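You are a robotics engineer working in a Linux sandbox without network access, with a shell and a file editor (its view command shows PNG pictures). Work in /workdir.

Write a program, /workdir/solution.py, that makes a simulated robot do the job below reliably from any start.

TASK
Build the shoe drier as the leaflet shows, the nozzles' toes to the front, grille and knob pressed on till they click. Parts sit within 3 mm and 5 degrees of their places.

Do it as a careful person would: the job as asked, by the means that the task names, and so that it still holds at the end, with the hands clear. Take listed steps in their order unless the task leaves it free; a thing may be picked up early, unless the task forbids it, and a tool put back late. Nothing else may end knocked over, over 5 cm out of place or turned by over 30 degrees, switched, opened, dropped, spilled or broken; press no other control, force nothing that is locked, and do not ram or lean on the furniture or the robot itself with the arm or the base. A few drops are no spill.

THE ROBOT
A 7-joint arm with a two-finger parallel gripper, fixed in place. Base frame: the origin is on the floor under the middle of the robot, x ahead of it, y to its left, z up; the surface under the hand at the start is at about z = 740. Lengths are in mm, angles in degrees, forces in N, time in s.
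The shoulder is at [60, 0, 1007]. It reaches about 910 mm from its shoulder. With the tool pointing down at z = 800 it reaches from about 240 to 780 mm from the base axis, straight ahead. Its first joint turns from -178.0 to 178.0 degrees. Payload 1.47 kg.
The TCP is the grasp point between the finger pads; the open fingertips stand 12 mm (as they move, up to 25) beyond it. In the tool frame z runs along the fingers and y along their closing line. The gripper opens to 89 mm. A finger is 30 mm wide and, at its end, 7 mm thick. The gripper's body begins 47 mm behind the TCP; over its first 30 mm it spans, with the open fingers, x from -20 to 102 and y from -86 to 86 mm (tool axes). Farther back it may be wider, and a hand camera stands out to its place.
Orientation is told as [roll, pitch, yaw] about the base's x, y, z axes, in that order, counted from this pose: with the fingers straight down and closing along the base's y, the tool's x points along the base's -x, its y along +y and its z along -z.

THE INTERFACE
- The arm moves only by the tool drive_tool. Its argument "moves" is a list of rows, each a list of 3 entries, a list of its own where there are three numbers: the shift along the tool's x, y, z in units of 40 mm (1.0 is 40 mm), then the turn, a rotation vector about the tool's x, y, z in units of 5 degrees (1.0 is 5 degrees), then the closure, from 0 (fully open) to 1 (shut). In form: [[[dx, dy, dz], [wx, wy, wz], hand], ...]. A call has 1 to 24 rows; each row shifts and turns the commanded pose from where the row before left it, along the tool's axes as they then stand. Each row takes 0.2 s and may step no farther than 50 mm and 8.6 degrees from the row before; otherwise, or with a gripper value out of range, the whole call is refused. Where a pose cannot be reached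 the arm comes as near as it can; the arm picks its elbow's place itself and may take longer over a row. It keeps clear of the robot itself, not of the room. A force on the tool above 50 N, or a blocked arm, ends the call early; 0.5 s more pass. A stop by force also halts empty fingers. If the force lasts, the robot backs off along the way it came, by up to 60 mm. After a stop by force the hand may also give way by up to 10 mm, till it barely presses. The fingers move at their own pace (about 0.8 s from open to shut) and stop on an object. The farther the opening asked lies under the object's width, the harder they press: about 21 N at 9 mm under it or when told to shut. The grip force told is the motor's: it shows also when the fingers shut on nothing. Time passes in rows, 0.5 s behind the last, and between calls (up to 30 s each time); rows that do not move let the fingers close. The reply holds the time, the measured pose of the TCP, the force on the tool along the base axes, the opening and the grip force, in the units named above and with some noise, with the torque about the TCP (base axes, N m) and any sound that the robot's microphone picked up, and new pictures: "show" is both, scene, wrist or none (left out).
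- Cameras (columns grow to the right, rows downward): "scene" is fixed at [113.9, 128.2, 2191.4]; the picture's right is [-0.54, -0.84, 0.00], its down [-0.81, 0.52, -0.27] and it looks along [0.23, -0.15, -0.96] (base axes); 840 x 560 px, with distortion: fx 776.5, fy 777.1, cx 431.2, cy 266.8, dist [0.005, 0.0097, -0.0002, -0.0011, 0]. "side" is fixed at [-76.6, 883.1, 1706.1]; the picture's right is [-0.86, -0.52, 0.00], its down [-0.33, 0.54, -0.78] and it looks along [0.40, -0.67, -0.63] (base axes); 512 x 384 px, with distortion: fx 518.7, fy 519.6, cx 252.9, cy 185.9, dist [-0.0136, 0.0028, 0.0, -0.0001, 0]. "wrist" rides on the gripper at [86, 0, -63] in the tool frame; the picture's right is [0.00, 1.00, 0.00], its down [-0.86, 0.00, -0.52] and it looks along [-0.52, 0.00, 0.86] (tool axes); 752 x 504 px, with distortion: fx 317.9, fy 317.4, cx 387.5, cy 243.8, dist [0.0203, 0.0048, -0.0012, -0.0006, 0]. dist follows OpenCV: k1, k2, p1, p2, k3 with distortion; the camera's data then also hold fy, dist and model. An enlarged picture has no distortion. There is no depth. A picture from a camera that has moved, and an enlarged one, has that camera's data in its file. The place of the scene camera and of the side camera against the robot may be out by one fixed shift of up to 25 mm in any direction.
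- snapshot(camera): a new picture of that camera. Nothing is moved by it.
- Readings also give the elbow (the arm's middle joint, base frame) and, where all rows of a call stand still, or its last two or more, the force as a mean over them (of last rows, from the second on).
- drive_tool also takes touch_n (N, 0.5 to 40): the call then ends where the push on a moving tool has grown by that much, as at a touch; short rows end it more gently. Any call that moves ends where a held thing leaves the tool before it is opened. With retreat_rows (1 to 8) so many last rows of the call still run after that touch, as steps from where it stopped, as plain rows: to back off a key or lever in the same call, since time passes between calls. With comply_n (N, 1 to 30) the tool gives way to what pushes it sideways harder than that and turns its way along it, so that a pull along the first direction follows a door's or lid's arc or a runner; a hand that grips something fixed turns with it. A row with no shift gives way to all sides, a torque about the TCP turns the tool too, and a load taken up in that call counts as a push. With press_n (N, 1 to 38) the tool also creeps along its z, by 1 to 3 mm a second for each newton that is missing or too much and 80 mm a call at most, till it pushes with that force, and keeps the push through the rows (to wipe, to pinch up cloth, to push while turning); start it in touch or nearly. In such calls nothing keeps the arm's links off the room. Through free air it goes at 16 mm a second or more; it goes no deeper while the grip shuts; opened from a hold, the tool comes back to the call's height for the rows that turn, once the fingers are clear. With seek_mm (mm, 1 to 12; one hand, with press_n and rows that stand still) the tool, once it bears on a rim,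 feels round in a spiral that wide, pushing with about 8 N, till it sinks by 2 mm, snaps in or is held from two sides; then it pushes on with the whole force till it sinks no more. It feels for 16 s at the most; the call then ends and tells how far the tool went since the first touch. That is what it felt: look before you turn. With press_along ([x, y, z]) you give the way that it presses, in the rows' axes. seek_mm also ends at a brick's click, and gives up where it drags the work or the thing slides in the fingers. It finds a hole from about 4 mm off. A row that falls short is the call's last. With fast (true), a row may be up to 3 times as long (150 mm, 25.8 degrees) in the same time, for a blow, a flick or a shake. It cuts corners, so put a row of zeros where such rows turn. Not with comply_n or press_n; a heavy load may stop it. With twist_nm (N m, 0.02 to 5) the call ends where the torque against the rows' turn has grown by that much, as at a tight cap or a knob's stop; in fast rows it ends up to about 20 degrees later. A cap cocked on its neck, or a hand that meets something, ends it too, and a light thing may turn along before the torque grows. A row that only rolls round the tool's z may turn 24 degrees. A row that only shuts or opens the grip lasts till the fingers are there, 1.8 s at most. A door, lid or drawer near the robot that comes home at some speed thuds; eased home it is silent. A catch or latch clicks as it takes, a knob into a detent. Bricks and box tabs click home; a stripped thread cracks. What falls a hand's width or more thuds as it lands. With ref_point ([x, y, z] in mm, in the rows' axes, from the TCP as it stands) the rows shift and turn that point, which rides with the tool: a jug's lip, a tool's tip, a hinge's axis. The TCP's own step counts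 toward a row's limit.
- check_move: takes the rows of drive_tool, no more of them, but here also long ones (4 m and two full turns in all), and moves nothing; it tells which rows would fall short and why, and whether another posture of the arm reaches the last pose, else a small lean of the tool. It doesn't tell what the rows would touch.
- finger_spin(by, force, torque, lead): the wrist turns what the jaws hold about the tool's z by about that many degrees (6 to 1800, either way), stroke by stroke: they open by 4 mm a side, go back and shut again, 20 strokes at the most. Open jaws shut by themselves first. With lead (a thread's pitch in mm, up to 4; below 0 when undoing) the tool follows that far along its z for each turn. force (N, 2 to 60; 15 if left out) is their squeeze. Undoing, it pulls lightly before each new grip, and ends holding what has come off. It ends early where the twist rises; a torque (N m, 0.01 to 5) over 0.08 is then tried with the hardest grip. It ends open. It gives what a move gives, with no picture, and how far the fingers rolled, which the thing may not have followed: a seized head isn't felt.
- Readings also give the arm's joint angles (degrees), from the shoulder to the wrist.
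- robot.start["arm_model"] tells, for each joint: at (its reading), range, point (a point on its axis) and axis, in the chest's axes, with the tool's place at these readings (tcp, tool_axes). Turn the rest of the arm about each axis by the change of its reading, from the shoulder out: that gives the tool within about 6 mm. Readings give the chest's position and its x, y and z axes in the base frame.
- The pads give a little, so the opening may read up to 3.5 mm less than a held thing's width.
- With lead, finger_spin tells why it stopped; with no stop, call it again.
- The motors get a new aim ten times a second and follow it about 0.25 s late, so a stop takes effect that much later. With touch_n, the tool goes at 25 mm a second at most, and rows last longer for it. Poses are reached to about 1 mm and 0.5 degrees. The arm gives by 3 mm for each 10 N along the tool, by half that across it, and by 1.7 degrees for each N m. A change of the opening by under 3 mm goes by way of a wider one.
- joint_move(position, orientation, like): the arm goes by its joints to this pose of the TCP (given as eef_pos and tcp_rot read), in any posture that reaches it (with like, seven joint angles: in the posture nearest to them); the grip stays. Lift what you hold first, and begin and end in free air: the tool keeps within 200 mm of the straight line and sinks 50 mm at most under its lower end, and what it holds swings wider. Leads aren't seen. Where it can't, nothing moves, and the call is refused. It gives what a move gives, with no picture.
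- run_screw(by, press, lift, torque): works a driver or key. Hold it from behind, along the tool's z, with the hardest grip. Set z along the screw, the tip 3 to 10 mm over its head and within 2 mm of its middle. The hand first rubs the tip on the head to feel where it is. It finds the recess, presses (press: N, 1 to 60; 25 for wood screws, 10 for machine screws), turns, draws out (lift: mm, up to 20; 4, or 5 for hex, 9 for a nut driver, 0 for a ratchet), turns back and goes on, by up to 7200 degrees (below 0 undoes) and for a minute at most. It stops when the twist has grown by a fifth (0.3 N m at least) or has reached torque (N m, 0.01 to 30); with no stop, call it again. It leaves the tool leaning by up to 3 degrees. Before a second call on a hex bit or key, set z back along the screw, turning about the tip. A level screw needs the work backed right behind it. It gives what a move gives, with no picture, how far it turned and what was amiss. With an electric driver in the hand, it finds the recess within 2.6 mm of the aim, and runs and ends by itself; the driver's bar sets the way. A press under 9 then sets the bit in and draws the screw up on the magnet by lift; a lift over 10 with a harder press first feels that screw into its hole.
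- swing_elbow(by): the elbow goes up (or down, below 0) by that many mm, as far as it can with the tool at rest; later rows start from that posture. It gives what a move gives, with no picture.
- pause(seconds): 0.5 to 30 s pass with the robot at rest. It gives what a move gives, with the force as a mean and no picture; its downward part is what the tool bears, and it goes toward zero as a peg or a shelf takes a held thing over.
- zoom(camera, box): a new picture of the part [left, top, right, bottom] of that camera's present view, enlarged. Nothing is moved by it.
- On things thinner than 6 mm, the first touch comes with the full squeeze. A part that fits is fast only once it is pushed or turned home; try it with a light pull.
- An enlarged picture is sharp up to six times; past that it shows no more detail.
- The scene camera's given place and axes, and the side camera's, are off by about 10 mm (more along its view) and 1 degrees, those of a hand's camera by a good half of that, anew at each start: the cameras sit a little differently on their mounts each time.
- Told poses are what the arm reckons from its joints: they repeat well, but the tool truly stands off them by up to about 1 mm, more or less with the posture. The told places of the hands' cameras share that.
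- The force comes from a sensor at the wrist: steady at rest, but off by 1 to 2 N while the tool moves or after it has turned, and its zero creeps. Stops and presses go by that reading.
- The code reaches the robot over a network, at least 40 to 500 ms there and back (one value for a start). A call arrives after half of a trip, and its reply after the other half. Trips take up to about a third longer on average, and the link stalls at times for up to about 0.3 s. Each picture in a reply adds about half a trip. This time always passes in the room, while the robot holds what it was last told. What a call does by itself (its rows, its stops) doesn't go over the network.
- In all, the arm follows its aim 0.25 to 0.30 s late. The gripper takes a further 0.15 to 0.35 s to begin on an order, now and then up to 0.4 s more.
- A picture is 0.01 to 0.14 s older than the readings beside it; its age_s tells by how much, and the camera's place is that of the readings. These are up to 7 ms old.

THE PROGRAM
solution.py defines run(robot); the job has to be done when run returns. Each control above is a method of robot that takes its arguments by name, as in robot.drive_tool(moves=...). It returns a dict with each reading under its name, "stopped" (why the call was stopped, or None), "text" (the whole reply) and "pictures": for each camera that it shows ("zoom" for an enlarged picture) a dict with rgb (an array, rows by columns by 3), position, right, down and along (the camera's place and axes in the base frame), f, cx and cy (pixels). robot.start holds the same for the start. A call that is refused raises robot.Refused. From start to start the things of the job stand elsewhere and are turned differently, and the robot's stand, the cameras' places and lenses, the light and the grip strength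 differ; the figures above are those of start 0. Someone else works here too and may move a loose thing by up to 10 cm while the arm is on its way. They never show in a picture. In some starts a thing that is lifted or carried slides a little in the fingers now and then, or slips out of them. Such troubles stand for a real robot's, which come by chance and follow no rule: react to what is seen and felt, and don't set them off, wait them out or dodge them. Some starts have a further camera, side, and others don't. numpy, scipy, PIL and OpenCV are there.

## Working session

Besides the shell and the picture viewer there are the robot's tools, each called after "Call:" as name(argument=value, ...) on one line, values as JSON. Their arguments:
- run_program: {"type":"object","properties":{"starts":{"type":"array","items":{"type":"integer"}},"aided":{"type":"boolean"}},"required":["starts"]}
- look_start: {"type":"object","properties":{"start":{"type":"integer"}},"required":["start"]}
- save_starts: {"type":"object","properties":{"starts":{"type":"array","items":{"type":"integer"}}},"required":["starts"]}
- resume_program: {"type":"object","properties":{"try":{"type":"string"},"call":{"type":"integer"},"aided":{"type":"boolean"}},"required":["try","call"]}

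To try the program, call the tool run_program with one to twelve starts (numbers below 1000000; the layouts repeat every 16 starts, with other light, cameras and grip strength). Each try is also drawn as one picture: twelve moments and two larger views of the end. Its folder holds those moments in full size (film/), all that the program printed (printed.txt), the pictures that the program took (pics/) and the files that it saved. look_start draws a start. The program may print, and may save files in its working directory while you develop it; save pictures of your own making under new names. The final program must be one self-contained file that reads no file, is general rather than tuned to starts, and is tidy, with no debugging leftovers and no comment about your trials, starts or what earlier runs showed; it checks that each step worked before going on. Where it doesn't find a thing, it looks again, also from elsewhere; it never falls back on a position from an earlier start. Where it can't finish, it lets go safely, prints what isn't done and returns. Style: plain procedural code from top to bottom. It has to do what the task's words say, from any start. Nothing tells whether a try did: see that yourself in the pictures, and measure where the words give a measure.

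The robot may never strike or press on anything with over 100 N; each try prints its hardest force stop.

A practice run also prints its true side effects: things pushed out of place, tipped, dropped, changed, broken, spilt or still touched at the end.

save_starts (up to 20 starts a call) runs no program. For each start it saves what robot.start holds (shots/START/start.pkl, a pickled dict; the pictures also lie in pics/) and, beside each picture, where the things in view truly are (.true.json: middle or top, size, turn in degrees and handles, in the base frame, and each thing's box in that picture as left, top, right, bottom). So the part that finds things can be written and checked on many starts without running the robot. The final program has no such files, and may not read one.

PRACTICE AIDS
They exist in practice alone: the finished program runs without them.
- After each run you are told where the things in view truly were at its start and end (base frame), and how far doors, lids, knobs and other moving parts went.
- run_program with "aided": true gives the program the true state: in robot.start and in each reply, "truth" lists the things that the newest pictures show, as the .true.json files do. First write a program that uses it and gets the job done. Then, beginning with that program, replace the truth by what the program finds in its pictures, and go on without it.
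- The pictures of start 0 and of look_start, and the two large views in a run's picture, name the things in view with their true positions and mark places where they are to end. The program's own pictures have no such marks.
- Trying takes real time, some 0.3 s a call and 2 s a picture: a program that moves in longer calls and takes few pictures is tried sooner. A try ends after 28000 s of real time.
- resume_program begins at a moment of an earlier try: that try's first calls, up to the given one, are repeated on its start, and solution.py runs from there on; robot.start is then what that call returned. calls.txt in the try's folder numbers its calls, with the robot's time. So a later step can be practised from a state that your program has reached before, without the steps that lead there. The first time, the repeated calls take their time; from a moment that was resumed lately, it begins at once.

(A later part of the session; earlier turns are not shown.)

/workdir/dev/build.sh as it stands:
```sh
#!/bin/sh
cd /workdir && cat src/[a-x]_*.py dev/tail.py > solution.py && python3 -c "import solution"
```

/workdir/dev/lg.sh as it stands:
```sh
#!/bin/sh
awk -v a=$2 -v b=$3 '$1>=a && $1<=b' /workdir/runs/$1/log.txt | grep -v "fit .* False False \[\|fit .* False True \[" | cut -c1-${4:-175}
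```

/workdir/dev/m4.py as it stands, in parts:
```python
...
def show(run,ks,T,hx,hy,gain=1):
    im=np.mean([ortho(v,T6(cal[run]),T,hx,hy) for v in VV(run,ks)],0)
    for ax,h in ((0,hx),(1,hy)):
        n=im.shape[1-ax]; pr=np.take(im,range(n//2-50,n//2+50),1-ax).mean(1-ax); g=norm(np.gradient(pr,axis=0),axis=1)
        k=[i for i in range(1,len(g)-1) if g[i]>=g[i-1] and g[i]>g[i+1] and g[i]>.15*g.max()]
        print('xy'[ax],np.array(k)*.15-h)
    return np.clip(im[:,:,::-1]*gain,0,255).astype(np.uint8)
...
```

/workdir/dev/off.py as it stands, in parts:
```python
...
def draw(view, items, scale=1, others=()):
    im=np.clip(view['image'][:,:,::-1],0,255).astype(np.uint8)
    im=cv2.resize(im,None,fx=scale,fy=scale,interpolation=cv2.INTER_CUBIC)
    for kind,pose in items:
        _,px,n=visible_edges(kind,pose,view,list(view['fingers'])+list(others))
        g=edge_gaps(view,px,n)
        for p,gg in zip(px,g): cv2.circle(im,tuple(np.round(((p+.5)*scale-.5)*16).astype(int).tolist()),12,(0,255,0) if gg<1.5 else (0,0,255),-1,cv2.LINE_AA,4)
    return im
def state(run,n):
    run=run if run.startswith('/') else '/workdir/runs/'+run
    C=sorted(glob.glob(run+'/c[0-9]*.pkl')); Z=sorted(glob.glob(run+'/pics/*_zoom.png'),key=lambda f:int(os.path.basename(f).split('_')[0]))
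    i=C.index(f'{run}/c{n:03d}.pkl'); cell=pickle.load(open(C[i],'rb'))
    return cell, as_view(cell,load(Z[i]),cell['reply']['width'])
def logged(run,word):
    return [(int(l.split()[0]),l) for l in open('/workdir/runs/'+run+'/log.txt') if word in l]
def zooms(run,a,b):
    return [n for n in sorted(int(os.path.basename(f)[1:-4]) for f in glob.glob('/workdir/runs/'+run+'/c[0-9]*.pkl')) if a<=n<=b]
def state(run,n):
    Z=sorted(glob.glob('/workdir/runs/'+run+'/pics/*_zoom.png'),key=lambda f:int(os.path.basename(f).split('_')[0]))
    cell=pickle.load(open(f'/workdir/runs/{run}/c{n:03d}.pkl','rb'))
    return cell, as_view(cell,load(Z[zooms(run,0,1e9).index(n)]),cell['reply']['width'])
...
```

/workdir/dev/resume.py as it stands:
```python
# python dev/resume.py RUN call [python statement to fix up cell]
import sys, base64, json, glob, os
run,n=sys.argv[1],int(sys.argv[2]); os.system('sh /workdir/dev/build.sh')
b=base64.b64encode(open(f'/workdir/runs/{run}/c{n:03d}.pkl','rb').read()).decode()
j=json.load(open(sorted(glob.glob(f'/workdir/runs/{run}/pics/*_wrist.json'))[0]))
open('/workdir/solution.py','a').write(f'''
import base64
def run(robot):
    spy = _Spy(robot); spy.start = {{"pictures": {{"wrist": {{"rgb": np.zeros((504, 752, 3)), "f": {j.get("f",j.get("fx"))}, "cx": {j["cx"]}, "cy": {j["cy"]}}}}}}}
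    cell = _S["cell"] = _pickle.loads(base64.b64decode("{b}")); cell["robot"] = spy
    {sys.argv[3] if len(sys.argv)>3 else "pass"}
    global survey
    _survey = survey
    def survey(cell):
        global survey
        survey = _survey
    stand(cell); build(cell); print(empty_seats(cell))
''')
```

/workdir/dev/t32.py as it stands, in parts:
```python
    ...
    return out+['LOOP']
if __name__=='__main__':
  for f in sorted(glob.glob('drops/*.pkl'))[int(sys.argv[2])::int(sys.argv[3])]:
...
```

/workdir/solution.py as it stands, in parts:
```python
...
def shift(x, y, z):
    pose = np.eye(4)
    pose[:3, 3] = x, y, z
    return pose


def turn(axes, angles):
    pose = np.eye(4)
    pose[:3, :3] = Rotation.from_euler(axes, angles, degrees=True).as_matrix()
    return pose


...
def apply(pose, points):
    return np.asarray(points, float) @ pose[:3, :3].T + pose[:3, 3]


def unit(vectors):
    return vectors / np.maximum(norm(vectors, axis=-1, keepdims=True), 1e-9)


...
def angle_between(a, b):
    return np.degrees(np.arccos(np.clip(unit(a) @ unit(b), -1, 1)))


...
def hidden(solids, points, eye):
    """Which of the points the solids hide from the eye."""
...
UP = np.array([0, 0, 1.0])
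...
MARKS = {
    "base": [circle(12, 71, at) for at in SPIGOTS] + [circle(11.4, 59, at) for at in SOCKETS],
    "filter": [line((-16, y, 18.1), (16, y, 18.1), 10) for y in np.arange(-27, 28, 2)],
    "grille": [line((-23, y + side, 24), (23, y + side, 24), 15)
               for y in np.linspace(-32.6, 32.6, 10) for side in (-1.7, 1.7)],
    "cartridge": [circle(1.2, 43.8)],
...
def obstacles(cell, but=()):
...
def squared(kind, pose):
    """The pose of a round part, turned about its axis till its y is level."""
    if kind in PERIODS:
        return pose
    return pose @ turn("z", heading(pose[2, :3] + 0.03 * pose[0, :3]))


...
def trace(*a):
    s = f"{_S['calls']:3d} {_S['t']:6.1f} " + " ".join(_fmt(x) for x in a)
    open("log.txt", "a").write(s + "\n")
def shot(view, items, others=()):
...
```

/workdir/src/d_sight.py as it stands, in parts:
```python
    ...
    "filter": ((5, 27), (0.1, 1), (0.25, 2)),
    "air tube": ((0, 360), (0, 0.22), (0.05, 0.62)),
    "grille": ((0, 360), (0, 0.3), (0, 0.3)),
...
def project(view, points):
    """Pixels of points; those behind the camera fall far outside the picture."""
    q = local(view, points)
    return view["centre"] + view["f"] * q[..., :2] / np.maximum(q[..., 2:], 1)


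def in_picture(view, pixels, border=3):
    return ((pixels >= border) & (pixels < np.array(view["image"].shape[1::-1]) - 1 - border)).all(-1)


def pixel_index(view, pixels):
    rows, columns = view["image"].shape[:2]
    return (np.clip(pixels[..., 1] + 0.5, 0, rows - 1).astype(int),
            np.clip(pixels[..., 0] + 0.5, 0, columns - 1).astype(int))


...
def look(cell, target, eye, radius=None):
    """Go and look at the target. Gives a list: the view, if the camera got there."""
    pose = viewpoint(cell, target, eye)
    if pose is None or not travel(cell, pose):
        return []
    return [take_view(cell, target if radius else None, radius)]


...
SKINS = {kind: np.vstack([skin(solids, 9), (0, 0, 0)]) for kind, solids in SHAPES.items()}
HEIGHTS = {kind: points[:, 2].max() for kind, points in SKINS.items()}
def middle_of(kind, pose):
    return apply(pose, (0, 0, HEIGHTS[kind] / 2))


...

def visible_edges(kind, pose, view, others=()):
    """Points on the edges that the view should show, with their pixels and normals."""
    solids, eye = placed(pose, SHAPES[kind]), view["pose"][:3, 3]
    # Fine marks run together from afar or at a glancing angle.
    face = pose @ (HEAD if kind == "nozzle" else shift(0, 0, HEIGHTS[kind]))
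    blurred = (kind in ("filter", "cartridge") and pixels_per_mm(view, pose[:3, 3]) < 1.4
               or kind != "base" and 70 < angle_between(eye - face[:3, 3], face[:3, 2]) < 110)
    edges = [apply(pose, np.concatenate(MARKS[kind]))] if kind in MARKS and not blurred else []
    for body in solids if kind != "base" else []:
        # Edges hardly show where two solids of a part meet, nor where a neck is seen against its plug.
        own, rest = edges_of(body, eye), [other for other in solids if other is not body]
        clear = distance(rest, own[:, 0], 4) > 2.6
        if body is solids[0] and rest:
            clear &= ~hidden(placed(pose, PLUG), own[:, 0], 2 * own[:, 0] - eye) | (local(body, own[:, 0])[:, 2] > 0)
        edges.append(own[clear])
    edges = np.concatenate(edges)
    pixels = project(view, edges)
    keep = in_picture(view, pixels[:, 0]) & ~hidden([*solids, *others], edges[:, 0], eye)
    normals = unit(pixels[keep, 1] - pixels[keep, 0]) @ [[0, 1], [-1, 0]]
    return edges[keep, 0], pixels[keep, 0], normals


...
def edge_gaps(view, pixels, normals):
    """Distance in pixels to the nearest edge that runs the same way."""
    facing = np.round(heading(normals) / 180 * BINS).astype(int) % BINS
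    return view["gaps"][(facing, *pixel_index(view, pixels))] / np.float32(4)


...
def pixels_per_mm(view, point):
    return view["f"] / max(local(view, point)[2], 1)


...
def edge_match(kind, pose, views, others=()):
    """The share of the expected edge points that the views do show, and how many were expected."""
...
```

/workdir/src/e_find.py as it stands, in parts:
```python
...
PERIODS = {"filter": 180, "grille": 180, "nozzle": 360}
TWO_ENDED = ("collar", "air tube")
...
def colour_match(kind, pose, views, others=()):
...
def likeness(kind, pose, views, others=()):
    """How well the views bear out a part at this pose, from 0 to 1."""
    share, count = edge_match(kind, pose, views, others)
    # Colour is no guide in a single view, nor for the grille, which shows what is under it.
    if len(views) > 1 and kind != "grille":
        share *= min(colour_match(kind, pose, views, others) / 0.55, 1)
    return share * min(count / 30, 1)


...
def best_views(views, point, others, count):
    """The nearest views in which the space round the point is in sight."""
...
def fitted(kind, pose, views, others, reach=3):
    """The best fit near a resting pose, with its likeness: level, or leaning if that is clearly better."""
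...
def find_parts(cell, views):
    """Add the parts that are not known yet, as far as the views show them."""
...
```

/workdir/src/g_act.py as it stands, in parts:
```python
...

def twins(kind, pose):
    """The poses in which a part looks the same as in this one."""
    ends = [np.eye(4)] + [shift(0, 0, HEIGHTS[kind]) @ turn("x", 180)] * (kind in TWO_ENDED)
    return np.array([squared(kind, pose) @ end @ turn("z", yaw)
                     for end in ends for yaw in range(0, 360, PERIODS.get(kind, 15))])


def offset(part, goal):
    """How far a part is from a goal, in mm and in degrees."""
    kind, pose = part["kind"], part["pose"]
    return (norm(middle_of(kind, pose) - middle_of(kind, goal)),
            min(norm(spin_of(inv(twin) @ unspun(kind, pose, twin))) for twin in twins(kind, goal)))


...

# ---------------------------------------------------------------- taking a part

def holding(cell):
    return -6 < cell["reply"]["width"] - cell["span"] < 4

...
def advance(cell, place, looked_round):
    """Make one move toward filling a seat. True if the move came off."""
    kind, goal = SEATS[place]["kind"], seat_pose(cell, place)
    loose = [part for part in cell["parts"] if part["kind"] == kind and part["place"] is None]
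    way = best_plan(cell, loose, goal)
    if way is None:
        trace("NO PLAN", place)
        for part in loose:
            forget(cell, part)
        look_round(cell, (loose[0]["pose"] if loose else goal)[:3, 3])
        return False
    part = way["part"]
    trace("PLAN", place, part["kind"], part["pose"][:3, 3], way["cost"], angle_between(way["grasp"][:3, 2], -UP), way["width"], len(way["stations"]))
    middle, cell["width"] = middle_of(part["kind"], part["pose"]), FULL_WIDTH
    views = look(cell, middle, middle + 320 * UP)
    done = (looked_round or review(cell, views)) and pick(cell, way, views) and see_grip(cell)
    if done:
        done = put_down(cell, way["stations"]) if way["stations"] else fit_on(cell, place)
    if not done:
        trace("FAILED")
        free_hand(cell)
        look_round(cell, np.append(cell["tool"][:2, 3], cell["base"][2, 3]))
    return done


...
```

```bash
cd /workdir; cat runs/018_start33/printed.txt | head -5; grep -E "FAILED|GONE|NO |STOPPED|ROUND|SURVEY|INSPECT (0|1) |PLAN (0|1) |pop|thud|END|in seat" runs/018_start33/log.txt | cut -c1-170 | head -60
```

```text
Not done, still to be fitted: filter, grille
 67   73.6 SURVEY 10 {}
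 67   73.6 PLAN 0 filter [322.67 303.81 750.  ] 2.22 12.00 False
 92  124.4 PLAN 1 grille [336.1  180.16 750.  ] 3.18 0.00 False
143  203.1 STOPPED refused it found no way there; nothing moved
545  792.7 INSPECT 1 grille [ 0.    0.   -0.15] 0.28 0.36 0.15
545  792.7 NO PLAN 1
558  811.2 in seat grille 0.18
558  811.2 ROUND 3 {}
558  811.2 NO PLAN 1
571  839.9 in seat grille 0.00
571  839.9 ROUND 3 {'grille': 1}
613  887.7 SURVEY 10 {'grille': 1}
653  938.8 SURVEY 20 {'grille': 1}
693 1010.4 SURVEY 30 {'grille': 1}
693 1010.4 NO PLAN 1
706 1051.5 in seat grille 0.22
706 1051.5 ROUND 3 {}
720 1082.2 INSPECT 0 filter [-0.   0.   0.1] 0.18 0.95 0.10
720 1082.2 NO PLAN 0
733 1099.9 in seat filter 0.40
733 1099.9 ROUND 3 {}
733 1099.9 PLAN 0 filter [279.58 192.92 779.19] 6.87 35.00 True
741 1122.5 FAILED
754 1136.4 GONE filter [281.1  194.08 778.85] 0.00 s103.jpg
754 1136.4 in seat filter 0.00
754 1136.4 ROUND 3 {'filter': 1}
796 1186.2 GONE grille [749.91 555.6  796.71] 0.00 s104.jpg
796 1186.2 SURVEY 10 {'grille': 1}
836 1244.9 SURVEY 20 {'grille': 1}
876 1313.4 SURVEY 30 {'grille': 1}
876 1313.4 NO PLAN 0
890 1356.8 in seat filter 0.59
890 1356.8 ROUND 3 {'grille': 1}
933 1407.6 GONE filter [534.8  101.29 787.38] 0.06 s105.jpg
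933 1407.6 SURVEY 10 {'filter': 1, 'grille': 1}
974 1482.5 SURVEY 20 {'grille': 1}
1014 1554.1 SURVEY 30 {'grille': 1}
1027 1584.0 NO PLAN 0
1040 1604.1 in seat filter 0.19
1040 1604.1 ROUND 3 {}
1040 1604.1 NO PLAN 0
1053 1641.8 in seat filter 0.04
1053 1641.8 ROUND 3 {}
1053 1641.8 NO PLAN 0
1066 1671.6 in seat filter 0.05
1066 1671.6 ROUND 3 {}
1066 1671.6 NO PLAN 0
1079 1700.9 in seat filter 0.01
1079 1700.9 ROUND 3 {}
1079 1700.9 NO PLAN 0
1092 1730.4 GONE grille [542.9  100.22 795.  ] 0.39 s109.jpg
1092 1730.4 in seat filter 0.23
1092 1730.4 ROUND 3 {'grille': 1}
1133 1786.1 SURVEY 10 {'grille': 1}
1173 1842.9 SURVEY 20 {'grille': 1}
1213 1913.7 SURVEY 30 {'grille': 1}
1214 1940.2 END cpu 504.23
```

```bash
cd /workdir && python - <<'E'
def sub(f,a,b):
    s=open(f).read(); assert s.count(a)==1,(f,a,s.count(a)); open(f,'w').write(s.replace(a,b))
sub('src/e_find.py','''    # Colour is no guide in a single view, nor for the grille, which shows what is under it.
    if len(views) > 1 and kind != "grille":
''','''    # Colour is no guide in a single view, nor for an upright grille, which shows what is under it.
    if len(views) > 1 and not (kind == "grille" and pose[2, 2] > 0.9):
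''')
sub('src/d_sight.py','''def visible_edges(kind, pose, view, others=()):''','''def in_sight(edges, view, solids):
    """The edge points that the solids don't hide, with their pixels and normals."""
    pixels = project(view, edges)
    keep = in_picture(view, pixels[:, 0]) & ~hidden(solids, edges[:, 0], view["pose"][:3, 3])
    normals = unit(pixels[keep, 1] - pixels[keep, 0]) @ [[0, 1], [-1, 0]]
    return edges[keep, 0], pixels[keep, 0], normals


def visible_edges(kind, pose, view, others=()):''')
sub('src/d_sight.py','''    edges = np.concatenate(edges)
    pixels = project(view, edges)
    keep = in_picture(view, pixels[:, 0]) & ~hidden([*solids, *others], edges[:, 0], eye)
    normals = unit(pixels[keep, 1] - pixels[keep, 0]) @ [[0, 1], [-1, 0]]
    return edges[keep, 0], pixels[keep, 0], normals
''','''    return in_sight(np.concatenate(edges), view, [*solids, *others])
''')
sub('src/d_sight.py','''"""Points on the edges that the view should show, with their pixels and normals."""''','''"""The edge points of a part that the view should show, with their pixels and normals."""''')
sub('src/g_act.py','''def twins(kind, pose):
    """The poses in which a part looks the same as in this one."""
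    ends = [np.eye(4)] + [shift(0, 0, HEIGHTS[kind]) @ turn("x", 180)] * (kind in TWO_ENDED)
    return np.array([squared(kind, pose) @ end @ turn("z", yaw)
                     for end in ends for yaw in range(0, 360, PERIODS.get(kind, 15))])
''','''def upended(kind, pose):
    return pose @ shift(0, 0, HEIGHTS[kind]) @ turn("x", 180)


def twins(kind, pose):
    """The poses in which a part looks the same as in this one."""
    pose = squared(kind, pose)
    ends = [pose, upended(kind, pose)] if kind in TWO_ENDED else [pose]
    return np.array([end @ turn("z", yaw) for end in ends for yaw in range(0, 360, PERIODS.get(kind, 15))])
''')
sub('src/g_act.py','''

# ---------------------------------------------------------------- taking a part
''','''

# Only the marks on one end tell the top of these parts from the foot. That share of them has to show.
MARK_SHARES = {"filter": 0.4, "grille": 0.72, "cartridge": 0.3, "knob": 0.5}


def right_way_round(cell, part):
    """Look at an end of a part for its marks. If they belie the part's pose, it is upended and False is given."""
    kind, believed, others = part["kind"], part["pose"], obstacles(cell, [part])
    if kind not in MARK_SHARES:
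        return True
    marks = np.concatenate(MARKS[kind])
    marks = marks[marks[:, 0, 2] == marks[0, 0, 2]]
    for marked, plain in itertools.permutations([believed, upended(kind, believed)]):
        end = apply(marked, marks[:, 0].mean(0))
        outward = unit(end - middle_of(kind, marked))
        for view in look(cell, end, end + 280 * unit(outward + UP), 50) if outward[2] > -0.3 else []:
            (score, seen), (other_score, _) = (fitted(kind, pose, [view], others, 2) for pose in (marked, plain))
            _, pixels, normals = in_sight(apply(seen, marks), view, view["fingers"] + others)
            trace("end", kind, score, other_score, len(pixels) / len(marks), angle_between(view["pose"][:3, 3] - end, outward), shot(view, [(kind, seen)], others))
            if (max(score, other_score) > 0.5 and len(pixels) > len(marks) / 2
                    and angle_between(view["pose"][:3, 3] - end, outward) < 62):
                share = (edge_gaps(view, pixels, normals) < 0.8 * pixels_per_mm(view, end)).mean()
                part["pose"] = marked if share > MARK_SHARES[kind] else plain
                trace("marks", kind, share, "same" if part["pose"] is believed else "NO: other way round")
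                return part["pose"] is believed
    return True


# ---------------------------------------------------------------- taking a part
''')
sub('src/g_act.py','''    views = look(cell, middle, middle + 320 * UP)
    done =''','''    if not right_way_round(cell, part):
        return True
    views = look(cell, middle, middle + 320 * UP)
    done =''')
E
sh dev/build.sh; python dev/resume.py 021_start25 429 'cell["parts"] = []; globals()["survey"](cell)'; tail -15 solution.py | cut -c1-160; grep -n "^429\|^430\|^ *429\|^ *430" runs/021_start25/calls.txt | head; tail -3 runs/021_start25/calls.txt
```

```text
    _S["cell"] = _new_cell(robot); return _S["cell"]
def run(robot):
    _run(_Spy(robot)); trace("END cpu", _time.process_time())

import base64
def run(robot):
    spy = _Spy(robot); spy.start = {"pictures": {"wrist": {"rgb": np.zeros((504, 752, 3)), "f": 317.9, "cx": 387.5, "cy": 243.8}}}
    cell = _S["cell"] = _pickle.loads(base64.b64decode("gASVmQwAAAAAAAB9lCiMA2FybZR9lCiMAmF0lF2UKEfAQuZmZmZmZkfAKNcKPXCj10c/yuFHrhR64UdAXP4UeuFHrkc/seuFHrhR7EdA
    cell["parts"] = []; globals()["survey"](cell)
    global survey
    _survey = survey
    def survey(cell):
        global survey
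        survey = _survey
    stand(cell); build(cell); print(empty_seats(cell))
429:429 776.2 s zoom
430:430 806.6 s zoom
428 776.0 s drive_tool
429 776.2 s zoom
430 806.6 s zoom
```

Call:
resume_program(try="021_start25", call=429)

```text
start 25: the program ran to its end; ended at 2351 s after 976 calls; force stops 0; side effects: none; picture: runs/022_start25/film.png
truly, at the start (base frame, mm): drip collar middle [377.0, 360.0, 758.0], turned -90.0 degrees; air tube middle [632.0, 192.0, 792.0], turned 63.0 degrees; nozzle middle [400.0, -225.0, 784.0], turned -90.0 degrees; drip collar middle [377.0, 272.0, 758.0], turned -90.0 degrees; air tube middle [408.0, 428.0, 782.0], turned -106.0 degrees; nozzle middle [400.0, -335.0, 784.0], turned -90.0 degrees; drip collar middle [673.0, 266.0, 758.0], turned 49.0 degrees; air tube middle [591.0, 271.0, 792.0], turned -103.0 degrees; riser tube middle [519.0, -408.0, 782.0], turned 151.0 degrees; nozzle middle [515.0, -225.0, 784.0], turned -90.0 degrees; drip collar middle [498.0, 261.0, 758.0], turned 153.0 degrees; air tube middle [616.0, 390.0, 792.0], turned -108.0 degrees; riser tube middle [587.0, -212.0, 782.0], turned 164.0 degrees; nozzle middle [515.0, -335.0, 784.0], turned -90.0 degrees; charcoal cartridge middle [521.0, 186.0, 772.0], turned 104.0 degrees; charcoal cartridge middle [633.0, -267.0, 772.0], turned -119.0 degrees
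truly, at the end (base frame, mm): drip collar middle [508.0, 110.0, 803.0], turned -163.0 degrees; air tube middle [596.0, 110.0, 845.0], turned 63.0 degrees; nozzle middle [495.0, -110.0, 906.0], turned -89.0 degrees; drip collar middle [597.0, -110.0, 803.0], turned 180.0 degrees; air tube middle [507.0, -110.0, 845.0], turned -137.0 degrees; nozzle middle [584.0, -110.0, 956.0], turned -90.0 degrees; drip collar middle [508.0, -110.0, 803.0], turned -75.0 degrees; air tube middle [597.0, -109.0, 845.0], turned -31.0 degrees; riser tube middle [597.0, 110.0, 905.0], turned -150.0 degrees; nozzle middle [496.0, 111.0, 906.0], turned -90.0 degrees; drip collar middle [597.0, 111.0, 803.0], turned -177.0 degrees; air tube middle [507.0, 111.0, 845.0], turned -123.0 degrees; riser tube middle [597.0, -110.0, 905.0], turned 156.0 degrees; nozzle middle [586.0, 110.0, 956.0], turned -90.0 degrees; charcoal cartridge middle [515.0, 46.0, 817.0], turned 13.0 degrees; charcoal cartridge middle [516.0, -45.0, 817.0], turned 12.0 degrees
[]
```

```bash
cd /workdir; sh dev/build.sh; grep -E "FAILED|GONE|NO|STOPPED|ROUND|SURVEY|PLAN [0-4] |pop|thud|END|in seat| end | marks |LEFT [0-4] " runs/022_start25/log.txt | cut -c1-170 | head -70
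```

```text
 41  821.3 SURVEY 10 {}
 42  852.7 PLAN 0 filter [ 390.31 -127.85  750.28] 1.06 0.00 39.00 0
 47  859.0 end filter 0.48 0.81 1.00 1.71 s001.jpg
 47  859.0 marks filter 0.00 NO: other way round
 47  859.0 PLAN 0 filter [ 390.31 -127.85  767.88] 18.52 145.00 39.00 1
 51  869.2 end filter 0.48 0.83 1.00 1.74 s002.jpg
 51  869.2 marks filter 0.00 same
 74  906.1 PLAN 0 filter [393.1   60.02 780.88] 7.44 55.00 39.00 0
 79  913.9 end filter 0.93 0.84 1.00 44.37 s007.jpg
 79  913.9 marks filter 1.00 same
112  960.6 LEFT 0 0.37 0.27
112  960.6 PLAN 1 grille [394.89 171.69 774.28] 19.45 135.00 54.00 1
116  972.2 end grille 0.77 0.80 1.00 1.78 s015.jpg
116  972.2 marks grille 0.55 same
139 1007.7 PLAN 1 grille [391.65  61.9  788.38] 9.29 45.00 54.00 0
144 1014.8 end grille 0.99 0.85 1.00 43.93 s020.jpg
144 1014.8 marks grille 0.98 same
176 1066.6 LEFT 1 0.42 0.06
176 1066.6 PLAN 2 cartridge [521.42 186.19 750.28] 0.39 0.00 21.00 0
180 1073.5 end cartridge 1.00 0.91 1.00 1.66 s028.jpg
180 1073.5 marks cartridge 1.00 same
204 1107.6 LEFT 2 1.11 0.01
204 1107.6 PLAN 3 cartridge [484.72 337.95 760.43] 6.50 55.00 21.00 0
209 1116.2 end cartridge 0.76 0.82 1.00 46.38 s034.jpg
209 1116.2 marks cartridge 0.00 NO: other way round
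209 1116.2 PLAN 3 cartridge [484.92 381.65 760.43] 7.28 45.00 21.00 0
214 1123.0 end cartridge 0.97 1.00 1.00 44.29 s035.jpg
214 1123.0 marks cartridge 1.00 same
232 1151.2 STOPPED the held thing left the tool; the commanded pose is now the measured one
232 1151.2 FAILED
249 1172.9 in seat cartridge 0.00
249 1172.9 ROUND 3 {}
249 1172.9 PLAN 3 cartridge [558.66 -49.64 805.43] 1.76 90.00 42.00 27
254 1183.3 end cartridge 0.97 0.97 1.00 46.63 s038.jpg
254 1183.3 marks cartridge 1.00 same
269 1205.9 FAILED
282 1220.2 ROUND 3 {}
282 1220.2 PLAN 3 cartridge [558.32 -49.28 805.43] 3.27 90.00 42.00 27
288 1231.2 end cartridge 0.92 0.97 1.00 46.76 s040.jpg
288 1231.2 marks cartridge 1.00 same
312 1269.0 PLAN 3 cartridge [385.87 192.06 765.35] 9.65 55.00 21.00 0
316 1274.7 end cartridge 1.00 0.93 1.00 44.18 s045.jpg
316 1274.7 marks cartridge 1.00 same
346 1330.8 STOPPED stopped in row 8: it sank and bears again, or is held from two sides; the commanded pose is now the measured one
349 1334.2 LEFT 3 0.79 0.02
349 1334.2 PLAN 4 knob [ 472.2  -278.86  750.28] 1.63 0.00 30.00 0
354 1341.2 end knob 0.88 0.84 1.00 1.68 s053.jpg
354 1341.2 marks knob 1.00 NO: other way round
354 1341.2 PLAN 4 knob [ 472.2  -278.86  767.48] 22.38 180.00 30.00 1
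358 1351.2 end knob 0.88 0.94 1.00 1.51 s054.jpg
358 1351.2 marks knob 1.00 same
382 1386.4 PLAN 4 knob [484.28 358.93 767.48] 19.11 125.00 30.00 1
386 1398.2 end knob 0.81 0.94 1.00 1.53 s059.jpg
386 1398.2 marks knob 1.00 same
412 1435.7 PLAN 4 knob [396.83 180.9  765.08] 10.55 55.00 30.00 0
416 1440.7 end knob 0.94 0.94 1.00 45.71 s064.jpg
416 1440.7 marks knob 1.00 same
450 1497.4 LEFT 4 0.35 0.01
646 1819.9 SOUND [heard: thud]
647 1821.0 STOPPED the held thing left the tool; the commanded pose is now the measured one
647 1821.0 FAILED
663 1841.4 ROUND 3 {'air tube': 1}
706 1901.2 SURVEY 10 {'air tube': 1}
746 1964.8 SURVEY 20 {'air tube': 1}
789 2037.3 SURVEY 30 {}
```

View /workdir/runs/022_start25/film.png

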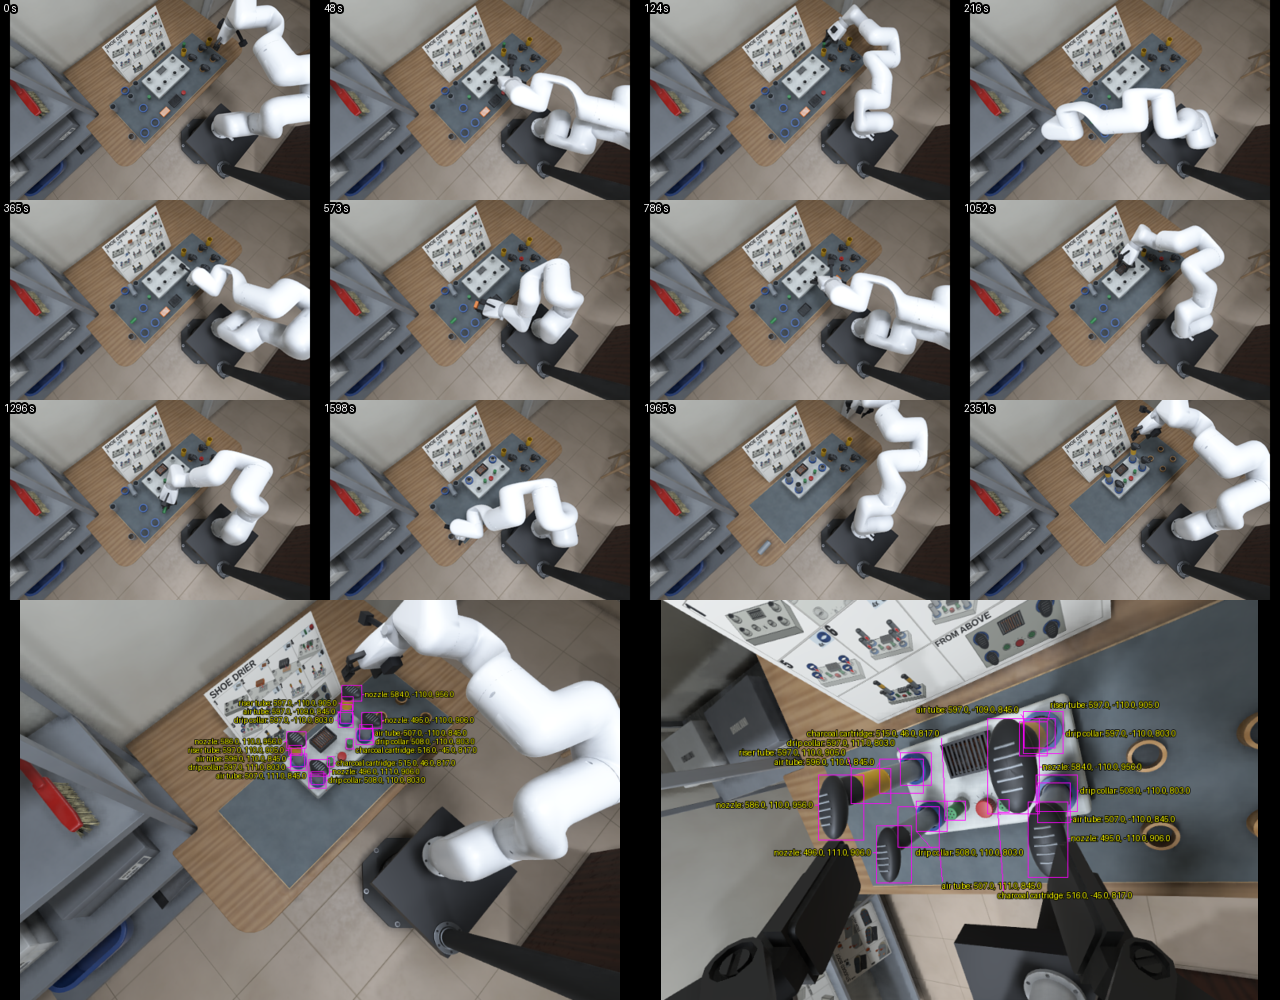

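```bash
cd /workdir; sh dev/lg.sh 022_start25 214 350 190 | grep -v " fit "; echo; sh dev/lg.sh 022_start25 625 830 170 | grep -v " fit .*True"| head -70
```

```text
214 1123.0 end cartridge 0.97 1.00 1.00 44.29 s035.jpg
214 1123.0 marks cartridge 1.00 same
223 1136.1 see cartridge 0.87 [ 0.32 -0.    6.82] 2.88 s036.jpg
227 1143.2 closed 20.80 21.00 [-0.76  0.07 -0.01] [ 0.11 -0.   -0.12] [0.00 0.10 0.00] 27.80
229 1145.2 grip cartridge [0.49 0.75 0.71 0.71] [-2.    0.14  2.27] [ 0.02 -3.89 -0.49] s037.jpg
232 1151.2 STOPPED the held thing left the tool; the commanded pose is now the measured one
232 1151.2 FAILED
249 1172.9 in seat cartridge 0.00
249 1172.9 ROUND 3 {}
249 1172.9 PLAN 3 cartridge [558.66 -49.64 805.43] 1.76 90.00 42.00 27
254 1183.3 end cartridge 0.97 0.97 1.00 46.63 s038.jpg
254 1183.3 marks cartridge 1.00 same
263 1194.4 see cartridge 0.72 [-0.34  0.36  0.  ] 0.37 s039.jpg
267 1201.8 closed 30.40 42.00 [-1.92 -0.63  4.2 ] [ 0.4  -0.    0.02] [-1.30 0.60 6.60] 2.10
269 1205.9 FAILED
282 1220.2 ROUND 3 {}
282 1220.2 PLAN 3 cartridge [558.32 -49.28 805.43] 3.27 90.00 42.00 27
288 1231.2 end cartridge 0.92 0.97 1.00 46.76 s040.jpg
288 1231.2 marks cartridge 1.00 same
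297 1244.8 see cartridge 0.65 [ 5.8  -5.7   0.74] 0.69 s041.jpg
301 1252.1 closed 44.00 42.00 [-0.19 -0.89  0.3 ] [0.14 0.1  0.04] [0.00 0.30 0.60] 28.10
303 1254.3 grip cartridge [0.69 0.88 0.82] [ 1.16  1.27 -1.94] [-0.3  -0.82 -0.92] s042.jpg
307 1261.1 grip cartridge [0.84 0.87 0.85] [ 0.58 -0.09  0.02] [-0.28  3.54  0.3 ] s043.jpg
309 1265.5 lowered [-0.13 -0.13  3.43] [-0.70 0.30 0.30] True
312 1269.0 see cartridge 0.90 [0.27 0.61 4.92] 1.20 s044.jpg
312 1269.0 PLAN 3 cartridge [385.87 192.06 765.35] 9.65 55.00 21.00 0
316 1274.7 end cartridge 1.00 0.93 1.00 44.18 s045.jpg
316 1274.7 marks cartridge 1.00 same
326 1290.0 see cartridge 0.84 [-1.65 -0.01  0.  ] 0.17 s046.jpg
330 1297.4 closed 22.00 21.00 [ 0.32 -0.2  -0.03] [ 0.18 -0.11 -0.04] [-0.10 -0.10 0.20] 28.10
332 1299.6 grip cartridge [0.85 0.89 0.83] [-0.3   0.41  1.48] [ 0.45 -2.33 -0.62] s047.jpg
336 1308.3 grip cartridge [0.91 0.89 0.85] [0.06 0.96 0.07] [0.28 0.34 1.49] s048.jpg
337 1308.3 seat base 0.78 190 [-0.77  0.16  0.32] [ 0.28 -0.01  0.1 ] s049.jpg
339 1313.8 lowered [ 0.1  -0.3  13.21] [0.10 -0.10 1.20] True
342 1316.8 grip cartridge [0.89 0.91 0.89] [-0.42 -0.1   0.46] [-0.13 -0.61 -0.3 ] s050.jpg
343 1316.8 seat base 0.80 190 [-0.84  0.24  0.29] [0.34 0.13 0.17] s051.jpg
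345 1322.2 lowered [ 1.35  0.05 13.75] [0.70 -0.50 1.00] True
346 1330.8 STOPPED stopped in row 8: it sank and bears again, or is held from two sides; the commanded pose is now the measured one
346 1330.8 sought -1.09
349 1334.2 see cartridge 0.98 [-0.3   0.73  0.  ] 0.02 s052.jpg
349 1334.2 LEFT 3 0.79 0.02
349 1334.2 PLAN 4 knob [ 472.2  -278.86  750.28] 1.63 0.00 30.00 0

625 1786.7 grip air tube [0.87 0.85 0.83] [ 0.04  0.05 -0.1 ] [-0.01 -0.05 -0.72] s106.jpg
626 1786.7 seat base 0.91 121 [-0.66 -1.33  0.74] [-0.09 -0.04  0.  ] s107.jpg
628 1794.4 lowered [-0.05  0.44 -0.63] [-0.30 -0.50 0.60] True
631 1797.5 see air tube 0.94 [ 0.78  0.54 -0.  ] 0.01 s108.jpg
631 1797.5 LEFT 11 0.95 0.01
631 1797.5 PLAN 12 air tube [409.7  428.33 740.28] 0.00 0.00 36.00 0
639 1808.1 see air tube 0.97 [-0.47 -1.21  0.  ] 0.00 s109.jpg
643 1815.3 closed 36.00 36.00 [ 0.35 -0.07 -0.04] [-0.4 -0.   0. ] [-0.20 -0.20 0.60] 27.40
645 1817.5 grip air tube [0.90 0.88 0.85] [ 0.4   1.27 -0.06] [-0.2   0.34  0.03] s110.jpg
646 1819.9 SOUND [heard: thud]
647 1821.0 STOPPED the held thing left the tool; the commanded pose is now the measured one
647 1821.0 FAILED
663 1841.4 stray air tube [384.59 201.5  776.28] 5815 2
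663 1841.4 stray air tube [385.3  279.49 776.28] 5353 3
663 1841.4 stray air tube [386.   357.49 776.28] 4893 3
663 1841.4 stray air tube [457.68 320.84 776.28] 4416 3
663 1841.4 ROUND 3 {'air tube': 1}
706 1901.2 fit air tube lying 0.36 False [ 366.7  -371.58  768.28] [ 0.  1. -0.]
706 1901.2 stray air tube [370.63 -14.39 776.28] 15011 3
706 1901.2 stray air tube [371.45  75.61 776.28] 14547 3
706 1901.2 stray air tube [372.92 237.6  776.28] 14076 3
706 1901.2 stray air tube [ 375.21 -170.43  776.28] 13628 3
706 1901.2 fit air tube leaning 0.36 False [ 366.7  -371.58  768.28] [ 0.  1. -0.]
706 1901.2 fit air tube leaning 0.32 False [385.55 -33.93 805.59] [0.08 0.98 0.19]
706 1901.2 SURVEY 10 {'air tube': 1}
746 1964.8 fit air tube lying 0.05 False [669.77   1.23 768.28] [ 0.  1. -0.]
746 1964.8 stray air tube [371.45  75.61 776.28] 15360 3
746 1964.8 stray air tube [373.03 249.6  776.28] 14895 3
746 1964.8 stray air tube [ 375.21 -170.43  776.28] 14427 3
746 1964.8 stray air tube [376.41 -38.44 776.28] 13948 3
746 1964.8 fit air tube leaning 0.05 False [669.77   1.23 768.28] [ 0.  1. -0.]
746 1964.8 SURVEY 20 {'air tube': 1}
789 2037.3 fit air tube lying 0.80 False [402.65 505.03 758.28] [ 0.  1. -0.]
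789 2037.3 fit air tube lying 0.28 False [ 651.76 -108.45  773.21] [ 0.49  0.87 -0.11]
789 2037.3 fit air tube lying 0.16 False [ 388.58 -275.47  768.28] [-0.  1. -0.]
789 2037.3 fit air tube lying 0.05 False [461.42 528.6  758.28] [-0.  1.  0.]
789 2037.3 fit air tube lying 0.04 False [675.33 -12.18 768.28] [0. 1. 0.]
789 2037.3 SURVEY 30 {}
789 2037.3 PLAN 12 air tube [400.07 547.45 758.28] 6.17 55.00 36.00 0
799 2073.4 see air tube 0.96 [-1.28 -0.13  0.  ] 0.08 s111.jpg
803 2080.8 closed 36.00 36.00 [0.16 0.24 0.27] [ 0.    0.02 -0.  ] [0.00 -0.40 -0.30] 27.60
805 2083.0 grip air tube [0.91 0.88 0.86] [-0.23 -0.28 -0.05] [0.59 0.08 0.89] s112.jpg
810 2091.2 grip air tube [0.96 0.94 0.92] [-0.14  0.03 -0.06] [ 0.01 -0.09 -0.  ] s113.jpg
811 2091.2 seat base 0.97 39 [ 0.44 -0.76  0.11] [ 0.31 -0.09 -0.02] s114.jpg
813 2099.0 lowered [ 0.52 -1.12  0.31] [-0.10 -0.20 0.40] True
816 2102.2 see air tube 0.98 [ 0.04 -1.2   0.  ] 0.00 s115.jpg
816 2102.2 LEFT 12 1.20 0.00
816 2102.2 PLAN 13 riser [ 518.67 -408.26  750.28] 0.00 0.00 36.00 0
825 2115.3 see riser 0.99 [ 0.81 -0.36  0.  ] 0.00 s116.jpg
829 2122.8 closed 34.80 36.00 [ 0.5  -0.68  0.91] [-0.2 -0.1 -0.4] [0.20 0.20 0.00] 27.30
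```

```bash
cd /workdir/dev; cat > t40.py <<'E'
from off import *
run='022_start25'
ns=zooms(run,648,789); print(ns)
S=[state(run,n) for n in ns]
cell=S[-1][0]; views=[v for c,v in S]
mid=np.array([402.65,505.03,758.28])
pose=shift(*mid)@turn('z',3)@turn('x',90)@shift(0,0,-42.5)
ims=[]
for n,v in zip(ns,views):
    if best_views([v],mid-18*UP,[],1):
        print(n,project(v,mid).round(),round(colour_match('air tube',pose,[v]),2),edge_match('air tube',pose,[v]))
        im=draw(v,[('air tube',pose)],1); cv2.putText(im,str(n),(10,30),0,1,(0,255,255),2); ims.append(cv2.resize(im,None,fx=.6,fy=.6,interpolation=cv2.INTER_AREA))
ims=ims[:9]
while len(ims)%3: ims.append(ims[0]*0)
cv2.imwrite('o1.png',np.vstack([np.hstack(ims[i:i+3]) for i in range(0,len(ims),3)]))
E
OMP_NUM_THREADS=1 python t40.py
```

```text
[655, 659, 663, 670, 674, 678, 682, 686, 690, 694, 698, 702, 706, 710, 714, 718, 722, 726, 730, 734, 738, 742, 746, 751, 756, 761, 765, 769, 773, 777, 781, 785, 789]
655 [196. -12.] 0.0 (np.float64(0.0), 56)
659 [301. 229.] 0.5 (np.float64(0.807909604519774), 177)
663 [328. 173.] 0.51 (np.float64(0.9166666666666666), 108)
670 [316. 191.] 0.43 (np.float64(0.8806818181818182), 176)
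686 [173.  88.] 0.4 (np.float64(0.5738636363636364), 176)
690 [297. 216.] 0.47 (np.float64(0.8181818181818182), 176)
694 [193. 277.] 0.37 (np.float64(0.5887096774193549), 124)
698 [ 88. 251.] 0.52 (np.float64(0.423728813559322), 177)
726 [303. 452.] 0.48 (np.float64(0.4782608695652174), 138)
730 [378. 329.] 0.76 (np.float64(0.8418079096045198), 177)
734 [468. 410.] 0.5 (np.float64(0.7244094488188977), 127)
773 [329. 323.] 0.88 (np.float64(0.8611111111111112), 108)
```

View /workdir/dev/o1.png

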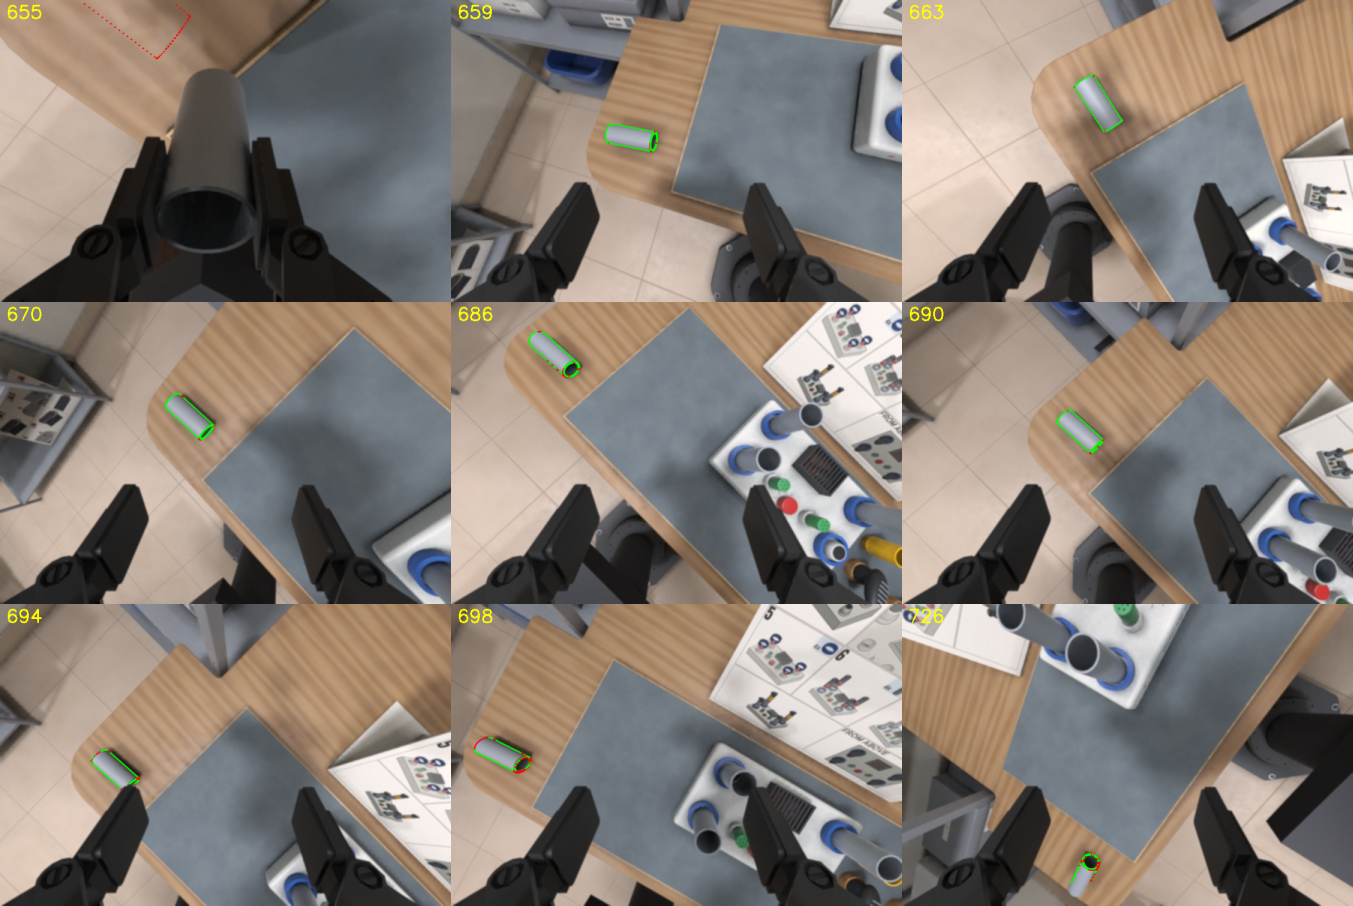

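```bash
cd /workdir/dev; cat > t41.py <<'E'
from off import *
import collections
def first_survey(run):
    n=logged(run,' SURVEY ')[0][0]; ns=zooms(run,0,n)[-10:]
    cell=state(run,zooms(run,n+1,1e9)[0])[0]
    return cell,[state(run,m)[1] for m in ns]
if __name__=='__main__':
  R=collections.defaultdict(list)
  for d in sorted(glob.glob('/workdir/runs/01[6-9]_*')):
    run=os.path.basename(d)
    try: cell,views=first_survey(run)
    except Exception as e: print(run,'skip',repr(e)[:50]); continue
    for p in cell['parts']:
        k=p['kind']; o=obstacles(cell,[p]); near=best_views(views,middle_of(k,p['pose']),[],4)
        R[k,bool(abs(p['pose'][2,2])<.5)].append((round(float(colour_match(k,p['pose'],near,o)),2),run[:3]+'_'+run[9:]))
        if k=='air tube' and abs(p['pose'][2,2])<.5:
            hsv=np.concatenate([cv2.cvtColor(v['image']/255,cv2.COLOR_RGB2HSV)[pixel_index(v,project(v,apply(p['pose'],SKINS[k])))] for v in near])
            print(run,np.percentile(hsv[:,2],[50,75,90,98]).round(2),np.percentile(hsv[:,1],[50,90]).round(2))
  for k,v in R.items(): print(k,len(v),'median',sorted(v)[len(v)//2][0],sorted(v)[:5])
E
OMP_NUM_THREADS=1 python t41.py
```

```text
016_start2 skip FileNotFoundError(2, 'No such file or directory')
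018_start36 [0.43 0.53 0.57 0.64] [0.08 0.2 ]
018_start43 [0.39 0.53 0.65 0.69] [0.08 0.18]
018_start43 [0.41 0.45 0.48 0.5 ] [0.08 0.33]
018_start46 [0.56 0.64 0.69 0.73] [0.09 0.18]
019_start52 [0.44 0.54 0.6  0.63] [0.08 0.18]
019_start59 [0.44 0.52 0.57 0.63] [0.07 0.23]
019_start59 [0.43 0.53 0.65 0.69] [0.07 0.19]
019_start62 [0.45 0.53 0.58 0.63] [0.08 0.15]
019_start63 [0.53 0.62 0.66 0.72] [0.08 0.16]
019_start64 [0.56 0.66 0.72 0.74] [0.09 0.18]
('knob', False) 28 median 0.88 [(0.81, '017_34'), (0.83, '018_37'), (0.83, '019_51'), (0.84, '018_43'), (0.85, '017_50')]
('cartridge', False) 56 median 0.81 [(0.51, '019_59'), (0.54, '018_43'), (0.56, '018_42'), (0.59, '019_58'), (0.6, '019_59')]
('riser', False) 47 median 0.76 [(0.55, '017_50'), (0.57, '018_50'), (0.62, '019_59'), (0.63, '017_2'), (0.63, '018_33')]
('collar', False) 112 median 0.84 [(0.49, '019_55'), (0.52, '018_39'), (0.53, '018_44'), (0.56, '017_50'), (0.56, '018_36')]
('filter', False) 28 median 0.95 [(0.79, '018_50'), (0.87, '019_64'), (0.88, '019_55'), (0.9, '019_59'), (0.9, '019_62')]
('air tube', False) 102 median 0.94 [(0.67, '018_33'), (0.75, '018_45'), (0.76, '019_64'), (0.77, '018_38'), (0.77, '019_54')]
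('grille', False) 28 median 0.85 [(0.58, '018_50'), (0.63, '018_33'), (0.64, '017_50'), (0.64, '019_64'), (0.7, '017_2')]
('nozzle', False) 106 median 0.84 [(0.63, '018_33'), (0.65, '018_33'), (0.69, '018_33'), (0.71, '018_33'), (0.74, '018_50')]
('nozzle', True) 5 median 0.84 [(0.77, '017_50'), (0.77, '018_50'), (0.84, '017_2'), (0.93, '017_34'), (0.94, '017_18')]
('riser', True) 9 median 0.97 [(0.92, '018_44'), (0.94, '018_39'), (0.94, '019_55'), (0.95, '018_28'), (0.97, '018_38')]
('air tube', True) 10 median 0.8 [(0.59, '019_64'), (0.68, '018_46'), (0.69, '018_43'), (0.7, '019_63'), (0.79, '018_43')]
```

```bash
cd /workdir; sed -i 's/"air tube": ((0, 360), (0, 0.22), (0.05, 0.62))/"air tube": ((0, 360), (0, 0.22), (0.05, 0.78))/' src/d_sight.py; cd dev; cat > t42.py <<'E'
from t41 import *
import off
off.trace=lambda *a:None
runs=[os.path.basename(d) for p in sys.argv[3:] for d in sorted(glob.glob(f'/workdir/runs/{p}*'))][int(sys.argv[1])::int(sys.argv[2])]
for run in runs:
    cell,views=first_survey(run); old=cell['parts']; cell['parts']=[]; t=time.process_time(); log=[]
    off.trace=lambda *a:log.append(a)
    find_parts(cell,views); out=[]
    for p in old:
        d=min([offset(p,q['pose']) for q in cell['parts'] if q['kind']==p['kind']],default=(999,0))
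        if d[0]>3 or d[1]>8: out.append((p['kind'],middle_of(p['kind'],p['pose']).round(),np.round(d,1)))
    true=[a for a in log if a[0]=='fit' and any(p['kind']==a[1] and norm(middle_of(a[1],p['pose'])-a[5])<4 for p in old)]
    false=[a for a in log if a[0]=='fit' and not a[4] and not any(p['kind']==a[1] and norm(middle_of(a[1],p['pose'])-a[5])<25 for p in old)]
    lo=min((max(a[3] for a in true if a[1]==p['kind'] and norm(middle_of(a[1],p['pose'])-a[5])<4),p['kind']) for p in old if any(a[1]==p['kind'] and norm(middle_of(a[1],p['pose'])-a[5])<4 for a in true))
    print(run,len(old),len(cell['parts']),round(time.process_time()-t),'lowest true',float(lo[0]),lo[1],'highest false',max([(float(a[3]),a[1]) for a in false],default=None),out,flush=True)
E
export OMP_NUM_THREADS=1; (python t42.py 0 2 017 018 019 > a.txt 2>&1 &  python t42.py 1 2 017 018 019 > b.txt 2>&1; wait); cat a.txt b.txt
```

```text
Still running in the background as job /tmp/bash_jobs.1000/b306c6998114 (pid 8266).
```

```bash
cd /workdir/dev; cat a.txt b.txt; python -m pyflakes --version; python -m pycodestyle --version
```

```text
017_start18 19 19 102 lowest true 0.56 nozzle highest false (0.32, 'air tube') []
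017_start34 19 19 104 lowest true 0.59 nozzle highest false (0.28, 'air tube') []
018_start28 19 19 24 lowest true 0.76 riser highest false (0.31, 'air tube') []
018_start36 19 19 39 lowest true 0.81 cartridge highest false (0.36, 'air tube') []
018_start38 19 19 25 lowest true 0.75 riser highest false (0.34, 'air tube') []
018_start42 19 19 32 lowest true 0.7 cartridge highest false (0.26, 'air tube') []
018_start44 19 19 28 lowest true 0.67 riser highest false (0.3, 'air tube') []
018_start46 19 19 35 lowest true 0.63 collar highest false (0.33, 'air tube') []
019_start49 19 19 19 lowest true 0.8 cartridge highest false (0.29, 'air tube') []
019_start52 19 19 37 lowest true 0.85 cartridge highest false (0.35, 'air tube') []
019_start55 19 19 22 lowest true 0.74 riser highest false (0.3, 'air tube') []
019_start58 19 19 28 lowest true 0.71 riser highest false (0.31, 'air tube') []
019_start62 19 19 43 lowest true 0.81 air tube highest false (0.4, 'air tube') []
019_start64 19 19 32 lowest true 0.78 cartridge highest false (0.55, 'air tube') []
017_start2 19 19 31 lowest true 0.62 nozzle highest false (0.28, 'air tube') []
017_start50 19 19 24 lowest true 0.67 nozzle highest false (0.26, 'air tube') []
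018_start33 19 19 13 lowest true 0.83 nozzle highest false (0.29, 'air tube') []
018_start37 19 19 44 lowest true 0.66 air tube highest false (0.35, 'air tube') []
018_start39 19 19 22 lowest true 0.72 riser highest false (0.27, 'air tube') []
018_start43 19 19 36 lowest true 0.63 air tube highest false (0.54, 'air tube') []
018_start45 19 19 22 lowest true 0.78 air tube highest false (0.31, 'air tube') []
018_start50 19 19 26 lowest true 0.66 nozzle highest false (0.32, 'air tube') []
019_start51 19 19 20 lowest true 0.74 air tube highest false (0.3, 'air tube') []
019_start54 19 19 30 lowest true 0.74 riser highest false (0.32, 'air tube') []
019_start56 19 19 23 lowest true 0.73 cartridge highest false (0.28, 'air tube') []
019_start59 19 19 33 lowest true 0.79 nozzle highest false (0.54, 'air tube') []
019_start63 19 19 33 lowest true 0.74 air tube highest false (0.48, 'air tube') []
019_start66 18 18 95 lowest true 0.69 air tube highest false (0.49, 'nozzle') []
python3.13: No module named pyflakes
python3.13: No module named pycodestyle
```

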